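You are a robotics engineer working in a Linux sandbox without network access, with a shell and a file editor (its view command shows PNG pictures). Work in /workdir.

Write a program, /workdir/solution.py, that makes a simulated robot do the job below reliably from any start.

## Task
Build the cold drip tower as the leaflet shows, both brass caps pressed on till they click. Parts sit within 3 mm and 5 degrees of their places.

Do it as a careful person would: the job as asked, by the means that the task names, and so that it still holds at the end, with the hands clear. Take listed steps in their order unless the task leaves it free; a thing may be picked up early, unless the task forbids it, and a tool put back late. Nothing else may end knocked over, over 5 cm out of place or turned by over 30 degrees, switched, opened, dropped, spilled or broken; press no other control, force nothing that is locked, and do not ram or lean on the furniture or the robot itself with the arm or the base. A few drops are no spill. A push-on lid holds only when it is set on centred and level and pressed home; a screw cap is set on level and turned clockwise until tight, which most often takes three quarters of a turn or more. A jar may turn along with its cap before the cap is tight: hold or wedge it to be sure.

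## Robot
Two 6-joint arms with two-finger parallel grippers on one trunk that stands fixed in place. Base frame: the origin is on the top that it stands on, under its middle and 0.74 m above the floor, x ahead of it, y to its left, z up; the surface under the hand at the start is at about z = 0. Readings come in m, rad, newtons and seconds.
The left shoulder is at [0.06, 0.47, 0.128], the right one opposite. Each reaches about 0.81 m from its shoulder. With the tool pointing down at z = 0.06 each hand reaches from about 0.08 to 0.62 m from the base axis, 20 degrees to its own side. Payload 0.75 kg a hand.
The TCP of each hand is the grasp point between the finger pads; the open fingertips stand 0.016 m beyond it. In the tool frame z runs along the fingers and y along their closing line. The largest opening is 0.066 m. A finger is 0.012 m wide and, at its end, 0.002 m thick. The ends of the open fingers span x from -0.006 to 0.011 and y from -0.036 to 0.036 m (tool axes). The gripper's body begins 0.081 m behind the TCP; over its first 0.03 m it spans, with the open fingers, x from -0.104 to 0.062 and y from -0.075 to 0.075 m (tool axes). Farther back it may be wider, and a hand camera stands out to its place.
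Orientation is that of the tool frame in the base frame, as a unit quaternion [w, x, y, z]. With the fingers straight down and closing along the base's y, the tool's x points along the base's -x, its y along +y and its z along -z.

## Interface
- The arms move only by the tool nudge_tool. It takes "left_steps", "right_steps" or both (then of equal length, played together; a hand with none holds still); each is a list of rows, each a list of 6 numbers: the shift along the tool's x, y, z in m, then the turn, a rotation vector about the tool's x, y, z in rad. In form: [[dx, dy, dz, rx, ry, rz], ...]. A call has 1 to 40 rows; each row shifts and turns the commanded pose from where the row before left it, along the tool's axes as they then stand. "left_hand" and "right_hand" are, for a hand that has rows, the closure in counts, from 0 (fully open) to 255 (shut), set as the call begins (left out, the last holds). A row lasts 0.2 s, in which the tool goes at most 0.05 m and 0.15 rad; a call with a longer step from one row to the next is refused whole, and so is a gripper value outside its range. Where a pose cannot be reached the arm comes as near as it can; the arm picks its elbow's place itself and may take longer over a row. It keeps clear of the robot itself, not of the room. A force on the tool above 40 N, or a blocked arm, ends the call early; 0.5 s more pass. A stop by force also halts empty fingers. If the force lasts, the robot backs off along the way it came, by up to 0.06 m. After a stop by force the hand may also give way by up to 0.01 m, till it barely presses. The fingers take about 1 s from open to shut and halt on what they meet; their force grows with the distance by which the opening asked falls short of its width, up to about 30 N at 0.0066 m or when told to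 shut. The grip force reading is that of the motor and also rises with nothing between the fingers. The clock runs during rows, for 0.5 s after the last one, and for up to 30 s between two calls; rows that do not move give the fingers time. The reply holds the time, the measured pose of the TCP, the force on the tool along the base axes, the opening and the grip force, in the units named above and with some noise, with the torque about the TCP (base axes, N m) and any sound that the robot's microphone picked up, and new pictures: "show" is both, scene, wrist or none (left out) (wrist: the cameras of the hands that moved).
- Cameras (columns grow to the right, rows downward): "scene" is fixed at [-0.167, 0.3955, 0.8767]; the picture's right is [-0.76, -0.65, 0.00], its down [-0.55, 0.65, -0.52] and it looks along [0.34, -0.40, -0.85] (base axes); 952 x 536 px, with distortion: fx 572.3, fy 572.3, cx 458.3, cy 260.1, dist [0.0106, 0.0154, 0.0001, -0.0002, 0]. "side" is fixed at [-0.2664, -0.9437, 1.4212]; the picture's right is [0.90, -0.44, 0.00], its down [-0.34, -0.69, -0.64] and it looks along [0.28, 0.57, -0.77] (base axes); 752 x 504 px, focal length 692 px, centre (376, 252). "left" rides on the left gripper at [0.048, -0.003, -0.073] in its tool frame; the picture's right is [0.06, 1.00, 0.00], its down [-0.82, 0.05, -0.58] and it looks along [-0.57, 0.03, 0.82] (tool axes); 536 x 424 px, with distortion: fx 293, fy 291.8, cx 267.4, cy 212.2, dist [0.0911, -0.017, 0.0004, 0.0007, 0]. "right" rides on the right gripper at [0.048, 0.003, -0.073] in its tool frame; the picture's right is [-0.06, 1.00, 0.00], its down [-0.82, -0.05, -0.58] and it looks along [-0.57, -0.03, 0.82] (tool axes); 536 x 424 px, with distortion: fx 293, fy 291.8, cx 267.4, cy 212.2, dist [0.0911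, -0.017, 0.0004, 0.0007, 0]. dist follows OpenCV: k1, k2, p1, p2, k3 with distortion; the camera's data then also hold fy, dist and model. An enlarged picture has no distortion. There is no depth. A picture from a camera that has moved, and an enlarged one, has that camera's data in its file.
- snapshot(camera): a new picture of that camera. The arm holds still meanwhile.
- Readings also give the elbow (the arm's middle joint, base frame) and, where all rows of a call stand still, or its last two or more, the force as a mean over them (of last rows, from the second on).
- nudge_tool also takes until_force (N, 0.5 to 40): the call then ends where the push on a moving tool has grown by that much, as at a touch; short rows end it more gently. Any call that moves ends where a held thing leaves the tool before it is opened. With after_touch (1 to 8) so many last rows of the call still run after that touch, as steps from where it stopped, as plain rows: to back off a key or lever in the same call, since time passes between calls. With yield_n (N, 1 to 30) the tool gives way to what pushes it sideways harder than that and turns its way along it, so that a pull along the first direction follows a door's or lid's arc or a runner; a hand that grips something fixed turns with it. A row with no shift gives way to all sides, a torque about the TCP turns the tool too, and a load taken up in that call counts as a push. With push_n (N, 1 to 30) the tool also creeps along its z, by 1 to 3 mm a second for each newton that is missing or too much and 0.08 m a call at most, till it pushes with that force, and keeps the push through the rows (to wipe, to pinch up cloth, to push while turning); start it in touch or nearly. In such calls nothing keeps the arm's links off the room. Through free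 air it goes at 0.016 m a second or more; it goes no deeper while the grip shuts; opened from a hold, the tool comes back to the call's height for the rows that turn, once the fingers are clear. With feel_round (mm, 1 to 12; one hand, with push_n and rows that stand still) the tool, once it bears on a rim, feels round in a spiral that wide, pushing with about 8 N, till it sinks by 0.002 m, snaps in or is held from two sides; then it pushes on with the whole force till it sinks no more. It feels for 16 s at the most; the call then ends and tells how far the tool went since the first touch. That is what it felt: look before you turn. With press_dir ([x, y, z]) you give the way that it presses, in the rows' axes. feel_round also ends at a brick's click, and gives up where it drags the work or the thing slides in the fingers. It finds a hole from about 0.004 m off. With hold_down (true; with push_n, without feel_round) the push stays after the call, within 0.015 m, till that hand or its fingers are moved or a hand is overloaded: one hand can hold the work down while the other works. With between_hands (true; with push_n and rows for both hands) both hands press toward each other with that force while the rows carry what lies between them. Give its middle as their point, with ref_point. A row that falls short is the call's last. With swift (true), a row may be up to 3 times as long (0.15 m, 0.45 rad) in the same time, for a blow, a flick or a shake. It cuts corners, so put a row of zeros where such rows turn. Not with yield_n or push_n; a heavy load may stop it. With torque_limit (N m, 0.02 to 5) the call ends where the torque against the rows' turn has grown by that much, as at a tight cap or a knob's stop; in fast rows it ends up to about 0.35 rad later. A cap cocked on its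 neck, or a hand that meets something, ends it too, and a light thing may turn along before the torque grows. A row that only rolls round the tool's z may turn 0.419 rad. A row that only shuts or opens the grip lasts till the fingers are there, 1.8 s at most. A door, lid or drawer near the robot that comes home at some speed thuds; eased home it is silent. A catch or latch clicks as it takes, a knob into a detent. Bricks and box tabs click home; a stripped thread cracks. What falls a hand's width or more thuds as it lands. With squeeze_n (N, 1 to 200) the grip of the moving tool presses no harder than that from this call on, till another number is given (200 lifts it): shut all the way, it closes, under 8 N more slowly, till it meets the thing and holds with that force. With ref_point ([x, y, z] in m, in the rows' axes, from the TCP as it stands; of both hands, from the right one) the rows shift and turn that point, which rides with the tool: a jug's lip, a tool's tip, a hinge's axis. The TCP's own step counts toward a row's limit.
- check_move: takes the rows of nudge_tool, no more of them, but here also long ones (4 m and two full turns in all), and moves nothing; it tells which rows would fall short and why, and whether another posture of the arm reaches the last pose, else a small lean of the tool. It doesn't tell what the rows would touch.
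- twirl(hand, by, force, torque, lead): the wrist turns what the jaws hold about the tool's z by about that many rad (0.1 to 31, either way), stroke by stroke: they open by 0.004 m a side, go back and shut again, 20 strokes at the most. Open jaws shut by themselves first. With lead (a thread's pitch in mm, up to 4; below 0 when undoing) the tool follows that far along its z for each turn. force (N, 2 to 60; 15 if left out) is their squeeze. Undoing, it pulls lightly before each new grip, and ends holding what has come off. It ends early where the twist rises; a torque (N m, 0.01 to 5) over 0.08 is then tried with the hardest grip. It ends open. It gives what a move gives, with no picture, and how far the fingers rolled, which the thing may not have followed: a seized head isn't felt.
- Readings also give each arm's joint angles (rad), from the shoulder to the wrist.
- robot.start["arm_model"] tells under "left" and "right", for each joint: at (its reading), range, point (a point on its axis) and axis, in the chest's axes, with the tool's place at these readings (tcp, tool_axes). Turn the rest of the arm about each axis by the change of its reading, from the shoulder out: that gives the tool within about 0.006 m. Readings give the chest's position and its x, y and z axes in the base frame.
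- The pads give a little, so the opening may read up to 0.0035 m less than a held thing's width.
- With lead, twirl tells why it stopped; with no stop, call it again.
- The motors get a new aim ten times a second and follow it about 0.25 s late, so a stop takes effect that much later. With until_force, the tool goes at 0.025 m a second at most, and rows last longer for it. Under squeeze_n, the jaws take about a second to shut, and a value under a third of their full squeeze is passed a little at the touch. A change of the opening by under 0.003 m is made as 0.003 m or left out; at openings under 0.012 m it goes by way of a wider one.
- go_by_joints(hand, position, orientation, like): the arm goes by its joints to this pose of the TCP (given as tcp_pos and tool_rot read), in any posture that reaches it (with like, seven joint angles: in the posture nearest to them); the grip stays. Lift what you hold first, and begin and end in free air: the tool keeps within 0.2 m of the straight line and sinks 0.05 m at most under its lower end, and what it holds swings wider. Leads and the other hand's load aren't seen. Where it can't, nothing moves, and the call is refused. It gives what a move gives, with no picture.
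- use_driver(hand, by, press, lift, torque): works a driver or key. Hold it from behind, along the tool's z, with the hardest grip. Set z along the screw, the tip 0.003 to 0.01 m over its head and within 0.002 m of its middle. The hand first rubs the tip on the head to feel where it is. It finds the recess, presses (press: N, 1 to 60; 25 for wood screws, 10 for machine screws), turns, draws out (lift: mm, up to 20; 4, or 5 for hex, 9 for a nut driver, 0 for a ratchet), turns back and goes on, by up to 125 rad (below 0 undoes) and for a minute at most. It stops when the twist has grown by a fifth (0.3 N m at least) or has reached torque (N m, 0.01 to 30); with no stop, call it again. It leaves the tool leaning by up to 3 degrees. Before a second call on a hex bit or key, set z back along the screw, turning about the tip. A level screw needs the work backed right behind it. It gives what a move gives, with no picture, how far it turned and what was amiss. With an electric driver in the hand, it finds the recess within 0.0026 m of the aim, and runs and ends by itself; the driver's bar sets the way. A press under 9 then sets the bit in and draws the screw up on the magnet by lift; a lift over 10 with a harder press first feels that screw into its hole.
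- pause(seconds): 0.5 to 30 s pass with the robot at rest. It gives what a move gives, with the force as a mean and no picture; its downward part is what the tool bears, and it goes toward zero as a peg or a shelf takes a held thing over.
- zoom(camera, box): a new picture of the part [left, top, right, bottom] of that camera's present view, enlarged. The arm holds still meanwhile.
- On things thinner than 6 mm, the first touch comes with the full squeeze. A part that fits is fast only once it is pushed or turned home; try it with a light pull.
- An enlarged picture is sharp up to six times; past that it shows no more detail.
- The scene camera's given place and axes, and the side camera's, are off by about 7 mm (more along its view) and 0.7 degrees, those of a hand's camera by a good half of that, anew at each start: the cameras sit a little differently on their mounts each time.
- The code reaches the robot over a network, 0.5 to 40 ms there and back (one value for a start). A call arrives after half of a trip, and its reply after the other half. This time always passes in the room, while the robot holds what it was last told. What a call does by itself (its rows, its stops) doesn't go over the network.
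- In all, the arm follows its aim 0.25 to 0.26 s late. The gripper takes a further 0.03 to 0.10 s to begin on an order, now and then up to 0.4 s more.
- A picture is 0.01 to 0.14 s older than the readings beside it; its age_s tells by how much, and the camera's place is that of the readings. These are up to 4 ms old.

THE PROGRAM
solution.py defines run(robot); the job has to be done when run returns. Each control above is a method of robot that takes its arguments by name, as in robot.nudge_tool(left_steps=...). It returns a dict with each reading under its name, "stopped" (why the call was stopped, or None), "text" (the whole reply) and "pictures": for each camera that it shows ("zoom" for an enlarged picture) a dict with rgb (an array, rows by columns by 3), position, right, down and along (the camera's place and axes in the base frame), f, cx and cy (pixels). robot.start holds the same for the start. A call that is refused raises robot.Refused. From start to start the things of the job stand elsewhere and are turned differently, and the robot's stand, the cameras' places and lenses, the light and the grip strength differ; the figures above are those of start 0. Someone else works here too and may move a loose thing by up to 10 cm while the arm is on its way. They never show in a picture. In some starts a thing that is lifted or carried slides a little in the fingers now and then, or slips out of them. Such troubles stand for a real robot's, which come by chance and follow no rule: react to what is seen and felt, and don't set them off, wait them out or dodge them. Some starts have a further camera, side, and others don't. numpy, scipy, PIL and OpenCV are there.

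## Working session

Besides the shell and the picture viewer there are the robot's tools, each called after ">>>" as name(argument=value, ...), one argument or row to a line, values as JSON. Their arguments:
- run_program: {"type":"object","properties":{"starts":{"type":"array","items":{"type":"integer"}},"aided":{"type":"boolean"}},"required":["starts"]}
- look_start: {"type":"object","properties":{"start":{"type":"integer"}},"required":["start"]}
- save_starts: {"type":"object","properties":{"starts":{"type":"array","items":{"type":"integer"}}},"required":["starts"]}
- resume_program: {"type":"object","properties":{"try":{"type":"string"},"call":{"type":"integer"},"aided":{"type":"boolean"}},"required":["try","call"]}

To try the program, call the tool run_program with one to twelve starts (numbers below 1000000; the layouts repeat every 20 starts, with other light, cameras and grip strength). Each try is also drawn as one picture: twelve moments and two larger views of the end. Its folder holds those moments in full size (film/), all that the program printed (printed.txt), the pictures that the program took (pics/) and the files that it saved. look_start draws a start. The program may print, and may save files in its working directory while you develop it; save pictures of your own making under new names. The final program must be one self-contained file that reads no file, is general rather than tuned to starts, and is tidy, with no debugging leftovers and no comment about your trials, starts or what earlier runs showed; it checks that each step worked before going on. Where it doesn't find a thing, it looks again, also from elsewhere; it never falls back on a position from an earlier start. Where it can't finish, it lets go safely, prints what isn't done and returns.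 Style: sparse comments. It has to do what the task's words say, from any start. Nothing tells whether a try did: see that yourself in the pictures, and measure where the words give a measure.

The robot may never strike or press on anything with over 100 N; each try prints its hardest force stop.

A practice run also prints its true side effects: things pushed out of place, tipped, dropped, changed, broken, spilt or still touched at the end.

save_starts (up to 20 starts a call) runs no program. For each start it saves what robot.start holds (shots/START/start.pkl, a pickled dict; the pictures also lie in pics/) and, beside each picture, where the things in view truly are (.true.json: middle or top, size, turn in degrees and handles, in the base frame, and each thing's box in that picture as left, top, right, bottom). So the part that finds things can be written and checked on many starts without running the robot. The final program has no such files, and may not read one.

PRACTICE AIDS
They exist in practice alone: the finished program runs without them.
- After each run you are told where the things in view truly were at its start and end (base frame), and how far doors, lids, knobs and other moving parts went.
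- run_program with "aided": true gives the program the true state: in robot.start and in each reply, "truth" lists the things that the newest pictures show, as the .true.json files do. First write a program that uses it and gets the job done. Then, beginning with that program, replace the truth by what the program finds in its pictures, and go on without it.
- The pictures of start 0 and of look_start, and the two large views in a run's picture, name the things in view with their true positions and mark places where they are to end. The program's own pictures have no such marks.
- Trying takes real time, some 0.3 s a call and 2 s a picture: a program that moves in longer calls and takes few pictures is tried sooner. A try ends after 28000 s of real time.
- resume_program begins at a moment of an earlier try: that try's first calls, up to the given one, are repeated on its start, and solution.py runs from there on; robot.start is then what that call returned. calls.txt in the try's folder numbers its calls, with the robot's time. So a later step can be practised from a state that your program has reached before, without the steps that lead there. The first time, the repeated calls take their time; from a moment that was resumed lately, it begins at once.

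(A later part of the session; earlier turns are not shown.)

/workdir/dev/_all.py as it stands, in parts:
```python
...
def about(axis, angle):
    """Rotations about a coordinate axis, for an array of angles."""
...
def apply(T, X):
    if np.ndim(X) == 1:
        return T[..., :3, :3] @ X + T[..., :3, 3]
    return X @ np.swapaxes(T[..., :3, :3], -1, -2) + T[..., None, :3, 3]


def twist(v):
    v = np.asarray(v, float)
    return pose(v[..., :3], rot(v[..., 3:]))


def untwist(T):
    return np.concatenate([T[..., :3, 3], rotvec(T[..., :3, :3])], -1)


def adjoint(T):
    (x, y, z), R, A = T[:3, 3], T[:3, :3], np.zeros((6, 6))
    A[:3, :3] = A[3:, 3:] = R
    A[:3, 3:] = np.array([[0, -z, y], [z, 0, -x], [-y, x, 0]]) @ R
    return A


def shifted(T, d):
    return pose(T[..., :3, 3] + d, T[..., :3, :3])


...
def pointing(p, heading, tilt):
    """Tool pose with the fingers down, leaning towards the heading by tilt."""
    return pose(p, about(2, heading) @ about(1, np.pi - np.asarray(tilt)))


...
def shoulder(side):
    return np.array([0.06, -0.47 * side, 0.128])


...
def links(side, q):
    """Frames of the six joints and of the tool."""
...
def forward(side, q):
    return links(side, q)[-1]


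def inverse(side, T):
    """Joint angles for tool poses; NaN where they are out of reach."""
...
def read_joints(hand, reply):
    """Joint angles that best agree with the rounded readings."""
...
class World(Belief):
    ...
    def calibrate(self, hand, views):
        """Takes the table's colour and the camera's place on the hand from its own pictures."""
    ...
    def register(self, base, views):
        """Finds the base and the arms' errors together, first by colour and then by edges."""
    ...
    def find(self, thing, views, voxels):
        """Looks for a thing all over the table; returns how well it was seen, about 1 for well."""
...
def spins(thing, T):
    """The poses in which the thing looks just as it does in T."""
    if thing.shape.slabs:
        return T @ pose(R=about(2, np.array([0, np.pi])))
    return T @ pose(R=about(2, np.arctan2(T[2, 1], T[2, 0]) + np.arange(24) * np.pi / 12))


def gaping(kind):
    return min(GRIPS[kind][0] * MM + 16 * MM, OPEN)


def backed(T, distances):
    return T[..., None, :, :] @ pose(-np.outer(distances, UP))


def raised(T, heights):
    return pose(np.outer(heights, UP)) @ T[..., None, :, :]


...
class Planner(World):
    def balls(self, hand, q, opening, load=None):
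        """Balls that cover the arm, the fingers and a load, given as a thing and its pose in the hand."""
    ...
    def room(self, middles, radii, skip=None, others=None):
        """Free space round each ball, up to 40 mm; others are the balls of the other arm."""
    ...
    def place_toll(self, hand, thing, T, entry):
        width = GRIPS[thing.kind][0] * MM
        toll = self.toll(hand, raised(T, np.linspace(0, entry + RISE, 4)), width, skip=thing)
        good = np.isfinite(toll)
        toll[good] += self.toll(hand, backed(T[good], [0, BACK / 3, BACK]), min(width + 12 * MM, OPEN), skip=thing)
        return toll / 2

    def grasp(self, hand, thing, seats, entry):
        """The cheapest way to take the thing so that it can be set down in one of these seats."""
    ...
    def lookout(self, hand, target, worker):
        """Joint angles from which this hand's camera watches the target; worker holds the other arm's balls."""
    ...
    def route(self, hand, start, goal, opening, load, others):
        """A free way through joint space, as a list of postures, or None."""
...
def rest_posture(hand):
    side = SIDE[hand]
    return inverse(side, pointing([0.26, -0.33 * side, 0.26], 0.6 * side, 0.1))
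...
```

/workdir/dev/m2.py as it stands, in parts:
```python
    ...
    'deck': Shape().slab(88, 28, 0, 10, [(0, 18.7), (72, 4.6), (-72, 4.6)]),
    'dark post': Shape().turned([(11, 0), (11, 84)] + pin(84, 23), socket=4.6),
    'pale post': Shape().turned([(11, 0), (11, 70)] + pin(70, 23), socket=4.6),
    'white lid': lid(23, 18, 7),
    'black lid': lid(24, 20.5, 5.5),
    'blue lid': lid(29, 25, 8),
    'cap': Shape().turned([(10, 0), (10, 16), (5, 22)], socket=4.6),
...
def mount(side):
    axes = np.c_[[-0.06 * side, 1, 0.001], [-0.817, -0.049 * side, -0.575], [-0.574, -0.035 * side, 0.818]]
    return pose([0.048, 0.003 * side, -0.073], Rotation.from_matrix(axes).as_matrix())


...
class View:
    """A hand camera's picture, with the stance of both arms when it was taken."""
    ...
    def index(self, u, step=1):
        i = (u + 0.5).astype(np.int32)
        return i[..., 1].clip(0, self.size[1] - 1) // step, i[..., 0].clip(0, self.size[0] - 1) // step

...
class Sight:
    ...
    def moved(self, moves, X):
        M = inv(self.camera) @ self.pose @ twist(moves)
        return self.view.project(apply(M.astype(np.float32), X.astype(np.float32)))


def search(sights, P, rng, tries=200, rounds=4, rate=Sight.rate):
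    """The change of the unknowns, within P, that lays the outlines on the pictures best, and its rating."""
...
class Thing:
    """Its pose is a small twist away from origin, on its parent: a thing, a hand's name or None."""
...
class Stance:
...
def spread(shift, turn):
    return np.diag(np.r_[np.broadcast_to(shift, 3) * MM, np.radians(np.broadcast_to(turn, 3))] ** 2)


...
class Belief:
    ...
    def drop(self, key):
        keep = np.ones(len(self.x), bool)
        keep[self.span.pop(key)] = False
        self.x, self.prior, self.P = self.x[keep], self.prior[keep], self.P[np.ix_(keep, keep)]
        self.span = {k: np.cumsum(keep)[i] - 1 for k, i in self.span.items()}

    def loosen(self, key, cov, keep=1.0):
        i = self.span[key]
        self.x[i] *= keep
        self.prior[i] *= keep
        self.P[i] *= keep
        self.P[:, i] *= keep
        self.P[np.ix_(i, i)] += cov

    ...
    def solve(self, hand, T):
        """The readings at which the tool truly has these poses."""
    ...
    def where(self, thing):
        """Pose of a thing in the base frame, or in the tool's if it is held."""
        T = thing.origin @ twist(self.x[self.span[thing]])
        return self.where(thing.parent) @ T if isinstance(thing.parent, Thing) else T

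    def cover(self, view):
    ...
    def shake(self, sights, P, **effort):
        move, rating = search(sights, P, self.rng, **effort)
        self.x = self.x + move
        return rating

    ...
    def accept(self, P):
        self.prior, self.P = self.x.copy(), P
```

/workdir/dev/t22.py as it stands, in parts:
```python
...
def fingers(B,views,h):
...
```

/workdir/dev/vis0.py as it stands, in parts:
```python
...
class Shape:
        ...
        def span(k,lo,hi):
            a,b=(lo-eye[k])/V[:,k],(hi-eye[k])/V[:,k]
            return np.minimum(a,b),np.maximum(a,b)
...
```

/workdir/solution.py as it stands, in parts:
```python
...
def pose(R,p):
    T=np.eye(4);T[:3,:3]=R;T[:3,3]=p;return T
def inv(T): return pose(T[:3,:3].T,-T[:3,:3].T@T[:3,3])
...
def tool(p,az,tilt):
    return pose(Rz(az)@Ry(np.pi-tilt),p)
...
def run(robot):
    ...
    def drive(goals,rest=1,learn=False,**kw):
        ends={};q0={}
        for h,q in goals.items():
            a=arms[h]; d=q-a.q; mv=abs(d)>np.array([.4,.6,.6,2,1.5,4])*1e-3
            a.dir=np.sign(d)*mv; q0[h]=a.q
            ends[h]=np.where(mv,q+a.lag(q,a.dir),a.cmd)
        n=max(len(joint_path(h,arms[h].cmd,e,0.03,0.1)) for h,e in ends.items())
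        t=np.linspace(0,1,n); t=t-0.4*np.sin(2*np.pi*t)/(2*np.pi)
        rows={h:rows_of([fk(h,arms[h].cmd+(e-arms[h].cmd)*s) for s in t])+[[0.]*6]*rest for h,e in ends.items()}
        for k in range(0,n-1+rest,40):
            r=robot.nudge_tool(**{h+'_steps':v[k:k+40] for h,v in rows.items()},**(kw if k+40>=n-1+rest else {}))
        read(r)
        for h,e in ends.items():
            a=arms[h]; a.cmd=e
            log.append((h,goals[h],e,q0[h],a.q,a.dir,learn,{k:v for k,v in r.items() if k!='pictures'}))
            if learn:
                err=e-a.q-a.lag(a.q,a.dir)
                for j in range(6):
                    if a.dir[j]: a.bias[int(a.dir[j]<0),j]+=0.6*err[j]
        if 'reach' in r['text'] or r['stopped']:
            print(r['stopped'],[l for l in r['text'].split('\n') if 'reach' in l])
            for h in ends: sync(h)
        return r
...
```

```bash
cd /workdir/dev; cat > m5.py <<'E'


# Moving and looking

class Trouble(Exception):
    pass


class Arm:
    """An arm's readings and its commanded joint angles, which lead them by sag and friction."""

    def __init__(self, hand):
        self.hand, self.side = hand, SIDE[hand]
        self.q = self.aim = self.opening = self.load = None
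        self.way, self.bias = np.zeros(6), np.zeros((2, 6))

    def lag(self, q, way):
        r = norm((links(self.side, q)[4][:3, 3] - shoulder(self.side))[:2])
        sag = np.array([0, -0.055 * r, -0.005, 0, -0.002, 0])
        friction = np.array([0.002, 0.006 + 0.03 * r, 0.009, 0.002, 0.004, 0.003])
        return sag + way * friction + np.where(way > 0, *self.bias)

    def aims(self, path):
        result, last = [], self.q
        for q in path:
            moving = abs(q - last) > [0.0005, 0.0008, 0.0008, 0.002, 0.002, 0.004]
            self.way, last = np.where(moving, np.sign(q - last), self.way), np.where(moving, q, last)
            result.append(q + self.lag(q, self.way))
        return result

    def learn(self, goal):
        self.bias[(self.way <= 0).astype(int), range(6)] += 0.5 * np.clip(goal - self.q, -0.015, 0.015)

    def rows(self, aims):
        """Rows that lead through these aims, none of them too long."""
        poses = forward(self.side, np.array([self.aim] + list(aims)))
        self.aim, rows = aims[-1], []
        for row in untwist(inv(poses[:-1]) @ poses[1:]):
            n = int(max(norm(row[:3]) / 0.048, norm(row[3:]) / 0.145)) + 1
            parts = twist(np.outer(np.arange(n + 1) / n, row))
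            rows += untwist(inv(parts[:-1]) @ parts[1:]).tolist()
        return rows


def eased(count):
    t = np.arange(1, count + 1)[:, None] / count
    return t - 0.4 * np.sin(2 * np.pi * t) / (2 * np.pi)


def swing(side, nodes):
    """Postures, a row apart, that lead through the nodes."""
    path = []
    for a, b in zip(nodes, nodes[1:]):
        poses = forward(side, np.linspace(a, b, 11))
        steps = untwist(inv(poses[:-1]) @ poses[1:])
        count = 10 * max(norm(steps[:, :3], axis=1).max() / 0.03, norm(steps[:, 3:], axis=1).max() / 0.1)
        path += list(a + (b - a) * eased(int(count) + 1))
    return path


def other(hand):
    return 'left' if hand == 'right' else 'right'


class Rig(Planner):
    def __init__(self, robot):
        super().__init__()
        self.robot, self.arms = robot, {hand: Arm(hand) for hand in SIDE}
        self.read(robot.start)
        for hand in SIDE:
            self.relax(hand)

    def read(self, reply):
        self.reply = reply
        for hand, arm in self.arms.items():
            q = read_joints(hand, reply)
            keep = 1 if arm.q is None else np.exp(-norm(q - arm.q) / 0.5)
            self.loosen(hand, LOCAL * (1 - keep ** 2), keep)
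            arm.q, arm.opening = q, reply[hand + '_width']

    def relax(self, hand):
        """Makes the command agree with where the arm is."""
        arm = self.arms[hand]
        arm.aim, arm.way, T = arm.q, np.zeros(6), forward(arm.side, arm.q)
        turn = np.roll(Rotation.from_matrix(T[:3, :3]).as_quat(), 1)
        self.read(self.robot.go_by_joints(hand=hand, position=T[:3, 3].tolist(), orientation=turn.tolist(),
                                          like=list(self.reply[hand + '_joint angles'])))

    def send(self, rows, rest=1, **options):
        """Plays the rows of one or both hands; raises Trouble if they are cut short."""
        count, self.heard = max(len(r) for r in rows.values()) + rest, ''
        rows = {hand: r + [[0.0] * 6] * (count - len(r)) for hand, r in rows.items()}
        for k in range(0, count, 40):
            self.read(self.robot.nudge_tool(**{hand + '_steps': r[k:k + 40] for hand, r in rows.items()}, **options))
            self.heard += self.reply['text']
            if self.reply['stopped'] or 'out of reach' in self.reply['text']:
                why = self.reply['stopped'] or 'out of reach'
                for hand in rows:
                    self.relax(hand)
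                raise Trouble(f'the move was cut short: {why}')

    def follow(self, paths, learn=True, **options):
        self.send({hand: self.arms[hand].rows(self.arms[hand].aims(path)) for hand, path in paths.items()}, **options)
        for hand in paths if learn else ():
            self.arms[hand].learn(paths[hand][-1])

    def tcp(self, hand):
        return self.tool(hand, self.arms[hand].q)

    def glide(self, hand, T, stride=8 * MM, **options):
        """Moves the tool along a straight line."""
        start = self.tcp(hand)
        move = untwist(inv(start) @ T)
        count = int(max(norm(move[:3]) / stride, norm(move[3:]) / 0.05)) + 1
        path = self.solve(hand, start @ twist(eased(count) * move))
        if not (abs(np.diff(np.r_[[self.arms[hand].q], path], axis=0)) < 0.5).all():
            raise Trouble('a straight move is out of reach')
        self.follow({hand: path}, **options)

    def bulk(self, hand, q=None):
        """The balls of an arm that the other one has to avoid."""
        arm = self.arms[hand]
        middles, radii = self.balls(hand, arm.q if q is None else q, arm.opening, self.cargo(hand))
        keep = (radii > 0.01) | (np.arange(len(radii)) % 7 == 0)
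        return middles[..., keep, :].reshape(-1, 3), np.resize(np.maximum(radii[keep], 0.01), middles[..., keep, 0].size)

    def cargo(self, hand):
        load = self.arms[hand].load
        return load and (load, self.where(load))

    def travel(self, hand, goal, **options):
        arm = self.arms[hand]
        for _ in range(3):
            nodes = self.route(hand, arm.q, goal, arm.opening, self.cargo(hand), self.bulk(other(hand)))
            if nodes is not None:
                return self.follow({hand: swing(arm.side, nodes)}, **options)
        raise Trouble(f'the {hand} arm finds no free way')

    def grip(self, hand, opening):
        counts = int(np.interp(opening / MM, [0, 10, 19, 35, 50, 66], [255, 220, 180, 120, 60, 0]))
        self.send({hand: []}, rest=2, **{hand + '_hand': counts})

    def snap(self, hands, keys=None):
        stance = {hand: Stance(arm.q, arm.opening, keys[hand] if keys else hand) for hand, arm in self.arms.items()}
        return [View(hand, self.robot.snapshot(camera=hand)['pictures'][hand], stance) for hand in hands]

    def look(self, hands, doubts=()):
        """Takes pictures and updates all that is known. Doubts are things and how far they may have moved."""
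        views = self.snap(hands)
        for view in views:
            self.cover(view)
        for thing in self.things:
            if thing.kind in GRIPS:
                self.loosen(thing, spread(0.15, 0.3) if thing.parent in SIDE else spread(0.04, [0.03, 0.03, 0]))
        steady = [t for t in self.things if t not in dict(doubts)]
        self.shake(self.sights(views, steady, 8), self.P, tries=60)
        if doubts:
            self.fit(views, steady, STAGES[:2])
        for thing, cov in doubts:
            self.recheck(thing, views, cov)
        P, self.seen = self.fit(views, self.things)
        self.accept(P)
        return views

    def recheck(self, thing, views, cov):
        """Searches round a thing's place and takes a clearly better one."""
        sights = self.sights(views, [thing])
        for sight in sights:
            sight.A = np.eye(6)
        here = search(sights, spread(0.4, 0.4), self.rng, tries=40)[1]
        move, rating = search(sights, cov, self.rng, tries=300, rounds=6)
        if rating > 1.12 * here + 0.015:
            self.set(thing, thing.origin @ twist(self.x[self.span[thing]]) @ twist(move), cov / 4, thing.parent)

    def support(self, thing):
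        """The share of the thing's outline that the last pictures bore out; None if it was not in view."""
        sights = [s for s in self.seen if s.thing is thing]
        return np.average([s.support for s in sights], weights=[len(s.X) for s in sights]) if sights else None
E
cat > m6.py <<'E'


# The job

# Kind, distance from the middle, height of the seat, what centres it, and the heights over the seat at which it enters
STEPS = [
    ('carafe', 0, 12, 'base', [6]),
    ('white lid', 0, 66, 'carafe', [6]),
    ('dark post', 72, 18, 'base', [15]),
    ('deck', 0, 102, 'dark post', [23]),
    ('chamber', 0, 102, 'deck', [10]),
    ('plunger', 0, 114, 'chamber', [42]),
    ('black lid', 0, 150, 'chamber', [18, 6]),
    ('pale post', 72, 112, 'dark post', [13]),
    ('deck', 0, 182, 'pale post', [23]),
    ('cap', 72, 192, 'pale post', [13]),
    ('glass', 0, 182, 'deck', [10]),
    ('needle', 0, 186, 'glass', [56, 8]),
    ('blue lid', 0, 236, 'glass', [32, 6]),
]
PARTS = ['deck', 'deck', 'blue lid', 'white lid', 'black lid', 'dark post', 'dark post', 'glass', 'chamber',
         'plunger', 'needle', 'pale post', 'pale post', 'cap', 'cap', 'carafe']
# Place, heading and tilt of the left tool; the right one mirrors them
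SURVEY = [(0.37, 0.13, 0.27, 1.5, -0.2), (0.2, 0.4, 0.2, -0.2, -0.1), (0.17, 0.31, 0.25, -1.3, -0.1),
          (0.26, 0.17, 0.22, -1.4, -0.1), (0.26, 0.16, 0.2, -1.1, 0.4), (0.39, 0.19, 0.26, -1.8, -0.1),
          (0.41, 0.15, 0.25, -2.9, -0.2), (0.3, 0.32, 0.22, -1.9, 0.4), (0.33, 0.3, 0.26, -1.7, -0.1),
          (0.38, 0.47, 0.27, -1.9, -0.1), (0.36, 0.49, 0.21, -1.6, 0.0)]


def survey_posture(hand, x, y, z, heading, tilt):
    side = SIDE[hand]
    return inverse(side, pointing([x, -side * y - 0.02 * (side > 0), z], -side * heading, tilt))


def upright(T, axis=UP):
    """The pose turned about its origin, by the least angle, so that its z runs along axis."""
    turn = np.cross(T[:3, 2], axis)
    return pose(T[:3, 3], rot(turn / (norm(turn) + 1e-12) * np.arctan2(norm(turn), T[:3, 2] @ axis)) @ T[:3, :3])


def lean(T):
    return np.degrees(np.arccos(np.clip(T[2, 2], -1, 1)))


class Slot:
    """A place in the tower."""

    def __init__(self, kind, x, z, carriers, gates):
        self.kind, self.carriers, self.gates = kind, carriers, np.array(gates) * MM
        self.spot, self.thing = np.array([x, 0, z]) * MM, None


class Job(Rig):
    def survey(self):
        views = []
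        for k, station in enumerate(SURVEY):
            self.follow({hand: swing(arm.side, [arm.q, survey_posture(hand, *station)]) for hand, arm in self.arms.items()})
            for hand in SIDE:
                self.put((hand, k), LOCAL)
            views += self.snap(SIDE, {hand: (hand, k) for hand in SIDE})
        for hand in SIDE:
            self.calibrate(hand, [view for view in views if view.hand == hand])
        self.base = Thing('base')
        if not self.register(self.base, views):
            raise Trouble('the base is not seen')
        voxels = self.voxels(views)
        boards = [Thing('board'), Thing('board')]
        for board in boards:
            if self.find(board, views, voxels):
                T = upright(self.where(board))
                self.set(board, shifted(T, -UP * T[2, 3]), spread([3, 3, 0], [0, 0, 1]))
        middle = np.mean([self.where(board)[:3, 3] for board in boards], 0)
        leaflet = Thing('leaflet')
        self.set(leaflet, pose(middle + [0.232, 0.005, 0.133], about(1, -np.pi / 3)), spread([8, 10, 8], [0.5, 2, 0.5]))
        self.shake(self.sights(views, [leaflet]), self.P, tries=400)
        self.accept(self.fit(views, self.things)[0])
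        self.prior_fixed = len(self.things)
        for kind in PARTS:
            self.find(Thing(kind), views, voxels)
        self.accept(self.fit(views, self.things)[0])
        for thing in self.things[4:]:
            self.settle(thing)
        for key in itertools.product(SIDE, range(len(SURVEY))):
            self.drop(key)

    def pin_down(self, thing, T, cov):
        """Takes it as measured that the thing has this pose on its parent."""
        i = self.span[thing]
        gain = self.P[:, i] @ np.linalg.inv(self.P[np.ix_(i, i)] + cov)
        self.x = self.x + gain @ (untwist(inv(thing.origin) @ T) - self.x[i])
        self.accept(self.P - gain @ self.P[i])

    def settle(self, thing):
        """A thing that stands nearly upright on the table or a board does so exactly."""
        T = self.where(thing)
        floor = 10 * MM * round(T[2, 3] / (10 * MM))
        if lean(T) < 3 and floor <= 10 * MM and abs(T[2, 3] - floor) < 2 * MM:
            self.pin_down(thing, shifted(upright(T), UP * (floor - T[2, 3])), spread([99, 99, 0.2], [0.3, 0.3, 99]))

    def seat(self, slot):
        """Where the slot's part belongs, as the parts under it stand."""
        base = self.where(self.base)
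        tops = np.array([apply(inv(base) @ self.where(s.thing), UP * s.thing.shape.height) for s in slot.carriers])
        spot, yaw = slot.spot.copy(), 0
        if slot.carriers:
            spot[:2] = tops[:, :2].mean(0)
        if len(slot.carriers) == 2:
            yaw = np.arctan((tops[0, 1] - tops[1, 1]) / (tops[0, 0] - tops[1, 0]))
        return base @ pose(spot, about(2, yaw))

    def attach(self, hand, thing):
        """The closed fingers have centred the thing between them."""
        H = inv(self.tcp(hand)) @ self.where(thing)
        pad = np.array([4, 0, 16 - GRIPS[thing.kind][2]]) * MM
        held = apply(inv(H), pad) * [bool(thing.shape.slabs), 0, 1]
        if thing.shape.slabs:
            turn = np.cross(H[:3, 1], [0, np.sign(H[1, 1]), 0])
        else:
            turn = np.cross(H[:3, 2], H[:3, 2] * [1, 0, 1])
        R = rot(turn) @ H[:3, :3]
        H = pose(apply(H, held) * [1, 0, 1] - R @ held, R)
        A = adjoint(inv(H) @ pose(pad))
        self.set(thing, H, A @ spread([1.2, 0.5, 1.2], [1, 2.5, 1]) @ A.T, hand)
        self.arms[hand].load = thing

    def slide(self, thing):
        """How a held thing may slide between the fingers."""
        A = adjoint(inv(self.where(thing)) @ pose([0.004, 0, 0.01]))
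        return A @ spread([3, 0.5, 3], [1.5, 8, 1.5]) @ A.T

    def take(self, hand, thing, G):
        width = GRIPS[thing.kind][0] * MM
        self.travel(hand, self.solve(hand, backed(self.where(thing) @ G, [BACK])[0]), **{hand + '_hand': 0})
        self.look([hand], [(thing, spread(3, [3, 3, 3 * bool(thing.shape.slabs)]))])
        self.grip(hand, gaping(thing.kind))
        self.glide(hand, backed(self.where(thing) @ G, [28 * MM])[0])
        self.look([hand])
        self.glide(hand, backed(self.where(thing) @ G, [5 * MM])[0], 6 * MM)
        self.look([hand])
        for _ in range(3):
            self.glide(hand, self.where(thing) @ G)
            if norm(gap(self.tcp(hand), self.where(thing) @ G)[:3]) < 1 * MM:
                break
        self.send({hand: []}, rest=5, **{hand + '_hand': 255})
        if not -5 * MM < self.arms[hand].opening - width < 2.5 * MM:
            raise Trouble(f'the {thing.kind} is not in the grip')
        self.attach(hand, thing)
        self.glide(hand, shifted(self.tcp(hand), UP * RISE))
        self.look([hand], [(thing, self.slide(thing))])

    def offset(self, hand, seat):
        """Pose of the held thing from its seat."""
        return inv(seat) @ self.tcp(hand) @ self.where(self.arms[hand].load)

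    def steer(self, hand, seat, spot, stride=5 * MM, **options):
        """Brings the held thing upright to this spot over its seat; returns where it got to."""
        thing = self.arms[hand].load
        R = upright(self.offset(hand, seat))[:3, :3]
        if thing.shape.slabs:
            R = about(2, np.pi * (R[0, 0] < 0))
        self.glide(hand, seat @ pose(spot, R) @ inv(self.where(thing)), stride, **options)
        return self.offset(hand, seat)[:3, 3]

    def line_up(self, hand, slot, height, learn):
        thing = self.arms[hand].load
        for k in range(4):
            self.steer(hand, self.seat(slot), UP * height, learn=learn)
            self.look(SIDE)
            error = self.offset(hand, self.seat(slot))[:3, 3] - UP * height
            if norm(error[:2]) < 0.45 * MM + 0.15 * MM * k and abs(error[2]) < 1.5 * MM:
                break

    def sink(self, hand, slot, height):
        """Lowers the held thing to this height over its seat, feeling round where it catches."""
        seat = self.seat(slot)
        now, tries = self.offset(hand, seat)[2, 3], 0
        while now > height + 0.8 * MM:
            angle, radius = 2.4 * tries, 0.45 * MM * np.sqrt(tries)
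            depth = max(now - 4 * MM, height - 0.5 * MM) - 0.25 * MM * min(tries, 8)
            before, now = now, self.steer(hand, seat, [radius * np.cos(angle), radius * np.sin(angle), depth], learn=False)[2]
            tries = 0 if now < before - 1.5 * MM else tries + 1
            if tries > 14:
                return False
        return True

    def release(self, hand, slot):
        arm, thing = self.arms[hand], self.arms[hand].load
        T = inv(self.where(self.base)) @ self.tcp(hand) @ self.where(thing)
        self.grip(hand, min(GRIPS[thing.kind][0] * MM + 12 * MM, OPEN))
        arm.load, slot.thing = None, thing
        self.set(thing, T, spread(1.5, [2, 2, 1 * bool(thing.shape.slabs)]), self.base)
        self.glide(hand, backed(self.tcp(hand), [BACK])[0])

    def fill(self, slot):
        loose = [t for t in self.things if t.kind == slot.kind and t.parent is None]
        entry = slot.gates[0]
        options = [(*self.grasp(hand, thing, [self.seat(slot)], entry), hand, thing) for thing in loose for hand in SIDE]
        cost, G, hand, thing = min(options, key=lambda o: o[0])
        if not np.isfinite(cost):
            raise Trouble(f'no way to take the {slot.kind}')
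        if self.room(*self.balls(hand, self.solve(hand, self.where(thing) @ G), OPEN), others=self.bulk(other(hand))).min() < 0:
            self.travel(other(hand), rest_posture(other(hand)))
        self.take(hand, thing, G)
        places = spins(thing, self.seat(slot)) @ inv(self.where(thing))
        tolls = self.place_toll(hand, thing, places, entry)
        T = places[tolls.argmin()]
        if not np.isfinite(tolls.min()):
            raise Trouble(f'no way to set down the {slot.kind}')
        q = self.solve(hand, np.concatenate([raised(T, [entry + RISE, 0]), backed(T, [BACK])]))
        target = self.seat(slot)[:3, 3] + UP * slot.gates[-1]
        post = self.lookout(other(hand), target, self.bulk(hand, q) + ((T @ mount(SIDE[hand]))[:3, 3] - target,))
        self.travel(other(hand), rest_posture(other(hand)) if post is None else post, **{other(hand) + '_hand': 0})
        self.travel(hand, q[0])
        self.look(SIDE, [(thing, self.slide(thing))])
        self.steer(hand, self.seat(slot), UP * (entry + 12 * MM))
        self.look(SIDE)
        for gate, height in zip(slot.gates, list(slot.gates[1:] + 3 * MM) + [0]):
            self.line_up(hand, slot, gate + 2.5 * MM, gate == entry)
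            self.sink(hand, slot, height)
        self.look(SIDE)
        self.release(hand, slot)
        self.look(SIDE, [(thing, spread(2, [4, 4, 0]))])
        self.inspect(slot)
        self.travel(hand, rest_posture(hand))

    def inspect(self, slot):
        E = inv(self.seat(slot)) @ self.where(slot.thing)
        T = inv(self.where(self.base)) @ self.seat(slot) @ pose(R=upright(E)[:3, :3])
        if abs(E[2, 3]) < 1.5 * MM and lean(E) < 3:
            self.pin_down(slot.thing, T, spread([0.5, 0.5, 0.2], [0.15, 0.15, 99]))
        return E

    def lay_out(self):
        """The slots in the leaflet's order; of a pair, the one farther from the parts comes first."""
        slots, base = [], self.where(self.base)
        for kind, x, z, carrier, gates in STEPS:
            near = np.mean([self.where(t)[:3, 3] for t in self.things if t.kind == kind], 0)
            far = np.sign(base[:3, 0] @ (base[:3, 3] - shoulder(-np.sign(near[1]))))
            for side in (far, -far)[:1 + bool(x)]:
                under = [s for s in slots if s.kind == carrier and s.spot[0] * side * x >= 0]
                slots.append(Slot(kind, side * x, z, under[-1 - (kind == 'deck'):], gates))
        return slots

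    def build(self):
        self.survey()
        self.slots = self.lay_out()
        for slot in self.slots:
            self.fill(slot)


def run(robot):
    Job(robot).build()
E
cat > hooks.py <<'E'

# ---- development hooks
import pickle,time,os,traceback
_L=open('log.txt','w'); _N=[0]
def log(*a): print(*a,file=_L,flush=True)
def f1(v,k=1e3): return '['+' '.join(f'{x*k:.1f}' for x in np.ravel(v))+']'
class Spy:
    def __init__(s,r): s.r=r; s.start=r.start; s.n=0; s.Refused=r.Refused
    def __getattr__(s,name):
        def f(**k):
            s.n+=1; r=getattr(s.r,name)(**k)
            snd=[l for l in r.get('text','').split('\n') if any(w in l.lower() for w in ('sound','click','thud','heard','left the','slip'))]
            if snd or r.get('stopped'): log('   !!',s.n,name,r.get('stopped'),snd)
            return r
        return f
def wrap(cls,name,before=None,after=None):
    f=getattr(cls,name)
    def g(self,*a,**k):
        if before: before(self,*a,**k)
        r=f(self,*a,**k)
        if after: after(self,r,*a,**k)
        return r
    setattr(cls,name,g)
def _look(self,views,hands,doubts=()):
    _N[0]+=1; cur=getattr(self,'cur',None); txt=''
    ims=[]
    for v in views:
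        im=(255*(cv2.resize(np.ascontiguousarray(v.rgb[:,:,::-1]),None,fx=1.5,fy=1.5,interpolation=cv2.INTER_CUBIC)/255.)**0.7).astype(np.uint8)
        for s in self.seen:
            if s.view is v:
                for p in (s.u+.5)*1.5-.5: cv2.circle(im,(int(p[0]*8),int(p[1]*8)),5,(0,255,0) if s.support>0.25 else (0,0,255),-1,cv2.LINE_AA,3)
        ims.append(im)
    cv2.imwrite(f'l{_N[0]:03d}.jpg',np.hstack(ims),[1,88])
    if KEEP: pickle.dump((self.x,self.P,self.span,self.things,[(v.hand,cv2.imencode('.png',v.rgb)[1],v.f,v.centre,v.stance,v.whole[::1].tobytes() if 0 else None) for v in views]),open(f'l{_N[0]:03d}.pkl','wb'))
    for h,a in self.arms.items():
        if a.load:
            H=self.where(a.load); txt+=f' inhand {f1(H[:3,3])} ax {f1(H[:3,2],57.3)}'
            if cur is not None: E=self.offset(h,self.seat(cur)); txt+=f' off {f1(E[:3,3])} {f1(E[:2,2],57.3)}' if norm(E[:2,3])<0.03 else ''
    log(f'  look {_N[0]} c{self.robot.n} t{self.reply["clock"]:.0f}',txt,' '.join(f'{s.view.hand[0]}:{s.thing.kind.replace(" ","")[:6]}{s.support:.2f}' for s in self.seen if s.support<0.25 or (cur is not None and s.thing.kind==cur.kind)))
wrap(Rig,'look',after=_look)
def _steer(self,r,hand,seat,spot,*a,**k): log(f'   steer {f1(spot)} -> {f1(r)} F {f1(self.reply[hand+"_ft_force"],1)}')
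wrap(Job,'steer',after=_steer)
def _take(self,hand,thing,G): log(f' take {hand} {thing.kind} at {f1(self.where(thing)[:3,3])} lean {lean(self.where(thing)):.0f} tilt {np.arccos(np.clip(-G[2,2],-1,1)):.2f}')
wrap(Job,'take',before=_take)
wrap(Job,'attach',after=lambda s,r,h,t: log(f'  gripped width {s.arms[h].opening*1e3:.1f} force {s.reply[h+"_finger_force"]} inhand {f1(s.where(t)[:3,3])} ax {f1(s.where(t)[:3,2],57.3)}'))
wrap(Job,'inspect',after=lambda s,E,slot: log(f' INSPECT {slot.kind} {E if np.ndim(E)<2 else (f1(E[:3,3]),round(lean(E),1))} cpu {time.process_time():.0f}'))
def _fill(self,slot):
    self.cur=slot; r=self.robot; self.robot=None; seen=getattr(self,'seen',None); self.seen=[]; rep=self.reply; self.reply={k:v for k,v in rep.items() if k!='pictures'}
    pickle.dump((self,_N[0]),open(f'state{self.slots.index(slot)}.pkl','wb')); self.robot=r; self.seen=seen
    log(f'FILL {self.slots.index(slot)} {slot.kind} call {r.n}')
wrap(Job,'fill',before=_fill)
def run(robot):
    cv2.setNumThreads(1)
    try:
        if RESUME:
            job,_N[0]=pickle.load(open(RESUME[0],'rb')); job.robot=Spy(robot); job.robot.n=RESUME[1]; job.read(robot.start)
            for t in job.things: t.shape=SHAPES[t.kind]
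            old=job.slots; job.slots=job.lay_out()
            for a,b in zip(old,job.slots): b.thing=a.thing; b.spot[0]=a.spot[0]
        else:
            job=Job(Spy(robot)); job.survey(); job.slots=job.lay_out()
        for slot in job.slots[:LAST]:
            if slot.thing is None: job.fill(slot)
    except Exception: log(traceback.format_exc()); print(traceback.format_exc()[-300:])
E
cat > build.py <<'E'
import sys,glob
o=dict(RESUME=None,LAST=99,KEEP=True); o.update({a.split('=')[0]:eval(a.split('=',1)[1]) for a in sys.argv[1:]})
src=''.join(open(f).read() for f in sorted(glob.glob('/workdir/dev/m[0-9].py')))
open('/workdir/dev/live.py','w').write(src+''.join(f'\n{k}={v!r}' for k,v in o.items())+open('/workdir/dev/hooks.py').read())
open('/workdir/solution.py','w').write('''import os,sys
os.environ['OMP_NUM_THREADS']=os.environ['OPENBLAS_NUM_THREADS']='1'
def run(robot):
    import shutil; shutil.copy('/workdir/dev/live.py','live.py'); sys.path.insert(0,os.getcwd())
    import live; live.run(robot)
''')
E
python build.py LAST=4; python -c "import ast;ast.parse(open('live.py').read())"
```

```text
(no output)
```

>>> run_program(
  starts=[27,24],
)

```text
start 27: the program ran to its end; ended at 294 s after 254 calls; force stops 0; side effects: none; picture: runs/012_start27/film.png
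truly, at the start (base frame, m): drip tower base middle [0.298, -0.017, 0.017], turned 143.0 degrees; long dark post middle [0.368, 0.33, 0.064], turned -90.0 degrees; short pale post middle [0.368, -0.31, 0.057], turned -90.0 degrees; wooden deck middle [0.427, 0.346, 0.015], turned 91.0 degrees; long dark post middle [0.368, 0.27, 0.064], turned -90.0 degrees; short pale post middle [0.368, -0.37, 0.057], turned -90.0 degrees; wooden deck middle [0.436, -0.305, 0.015], turned -90.0 degrees; glass carafe middle [0.325, 0.155, 0.04], turned 25.0 degrees; white carafe lid middle [0.234, 0.179, 0.017], turned 115.0 degrees; amber coffee chamber middle [0.293, 0.325, 0.037], turned -90.0 degrees; filter plunger middle [0.31, 0.259, 0.037], turned 57.0 degrees; black chamber lid middle [0.204, 0.311, 0.017], turned 116.0 degrees; blue water glass middle [0.271, -0.197, 0.04], turned 139.0 degrees; drip needle middle [0.397, -0.158, 0.051], turned 27.0 degrees; blue lid middle [0.286, -0.379, 0.017], turned 11.0 degrees; brass cap middle [0.436, 0.142, 0.021], turned -90.0 degrees
truly, at the end (base frame, m): drip tower base middle [0.298, -0.017, 0.017], turned 143.0 degrees; long dark post middle [0.356, -0.06, 0.074], turned -115.0 degrees; short pale post middle [0.368, -0.31, 0.057], turned -90.0 degrees; wooden deck middle [0.427, 0.346, 0.015], turned 91.0 degrees; long dark post middle [0.24, 0.026, 0.074], turned -131.0 degrees; short pale post middle [0.368, -0.37, 0.057], turned -90.0 degrees; wooden deck middle [0.436, -0.305, 0.015], turned -90.0 degrees; glass carafe middle [0.298, -0.018, 0.044], turned 2.0 degrees; white carafe lid middle [0.298, -0.019, 0.075], turned 122.0 degrees; amber coffee chamber middle [0.293, 0.325, 0.037], turned -90.0 degrees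; filter plunger middle [0.31, 0.259, 0.037], turned 57.0 degrees; black chamber lid middle [0.204, 0.311, 0.017], turned 116.0 degrees; blue water glass middle [0.271, -0.197, 0.04], turned 139.0 degrees; drip needle middle [0.397, -0.158, 0.051], turned 27.0 degrees; blue lid middle [0.286, -0.379, 0.017], turned 11.0 degrees; brass cap middle [0.436, 0.142, 0.021], turned -90.0 degrees

start 24: the program ran to its end; ended at 246 s after 207 calls; force stops 0; side effects: none; picture: runs/012_start24/film.png
truly, at the start (base frame, m): drip tower base middle [0.266, 0.039, 0.017], turned 141.0 degrees; long dark post middle [0.368, 0.38, 0.064], turned -90.0 degrees; short pale post middle [0.368, -0.26, 0.057], turned -90.0 degrees; wooden deck middle [0.436, 0.315, 0.015], turned -90.0 degrees; long dark post middle [0.368, 0.32, 0.064], turned -90.0 degrees; short pale post middle [0.368, -0.32, 0.057], turned -90.0 degrees; wooden deck middle [0.436, -0.255, 0.015], turned -90.0 degrees; glass carafe middle [0.365, 0.198, 0.04], turned -90.0 degrees; white carafe lid middle [0.141, 0.263, 0.007], turned 105.0 degrees; amber coffee chamber middle [0.267, 0.481, 0.024], turned 174.0 degrees; filter plunger middle [0.297, 0.34, 0.037], turned 67.0 degrees; black chamber lid middle [0.224, 0.276, 0.017], turned -117.0 degrees; blue water glass middle [0.268, -0.126, 0.04], turned 170.0 degrees; drip needle middle [0.316, -0.19, 0.051], turned 104.0 degrees; blue lid middle [0.293, -0.278, 0.017], turned -7.0 degrees; brass cap middle [0.305, 0.232, 0.021], turned 73.0 degrees
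truly, at the end (base frame, m): drip tower base middle [0.266, 0.039, 0.017], turned 141.0 degrees; long dark post middle [0.322, -0.007, 0.074], turned -140.0 degrees; short pale post middle [0.368, -0.26, 0.057], turned -90.0 degrees; wooden deck middle [0.436, 0.315, 0.015], turned -90.0 degrees; long dark post middle [0.21, 0.084, 0.074], turned -145.0 degrees; short pale post middle [0.368, -0.32, 0.057], turned -90.0 degrees; wooden deck middle [0.436, -0.255, 0.015], turned -90.0 degrees; glass carafe middle [0.267, 0.039, 0.044], turned -115.0 degrees; white carafe lid middle [0.266, 0.038, 0.075], turned -173.0 degrees; amber coffee chamber middle [0.267, 0.481, 0.024], turned 174.0 degrees; filter plunger middle [0.297, 0.34, 0.037], turned 67.0 degrees; black chamber lid middle [0.224, 0.276, 0.017], turned -117.0 degrees; blue water glass middle [0.268, -0.126, 0.04], turned 170.0 degrees; drip needle middle [0.316, -0.19, 0.051], turned 104.0 degrees; blue lid middle [0.293, -0.278, 0.017], turned -7.0 degrees; brass cap middle [0.305, 0.232, 0.021], turned 73.0 degrees
```

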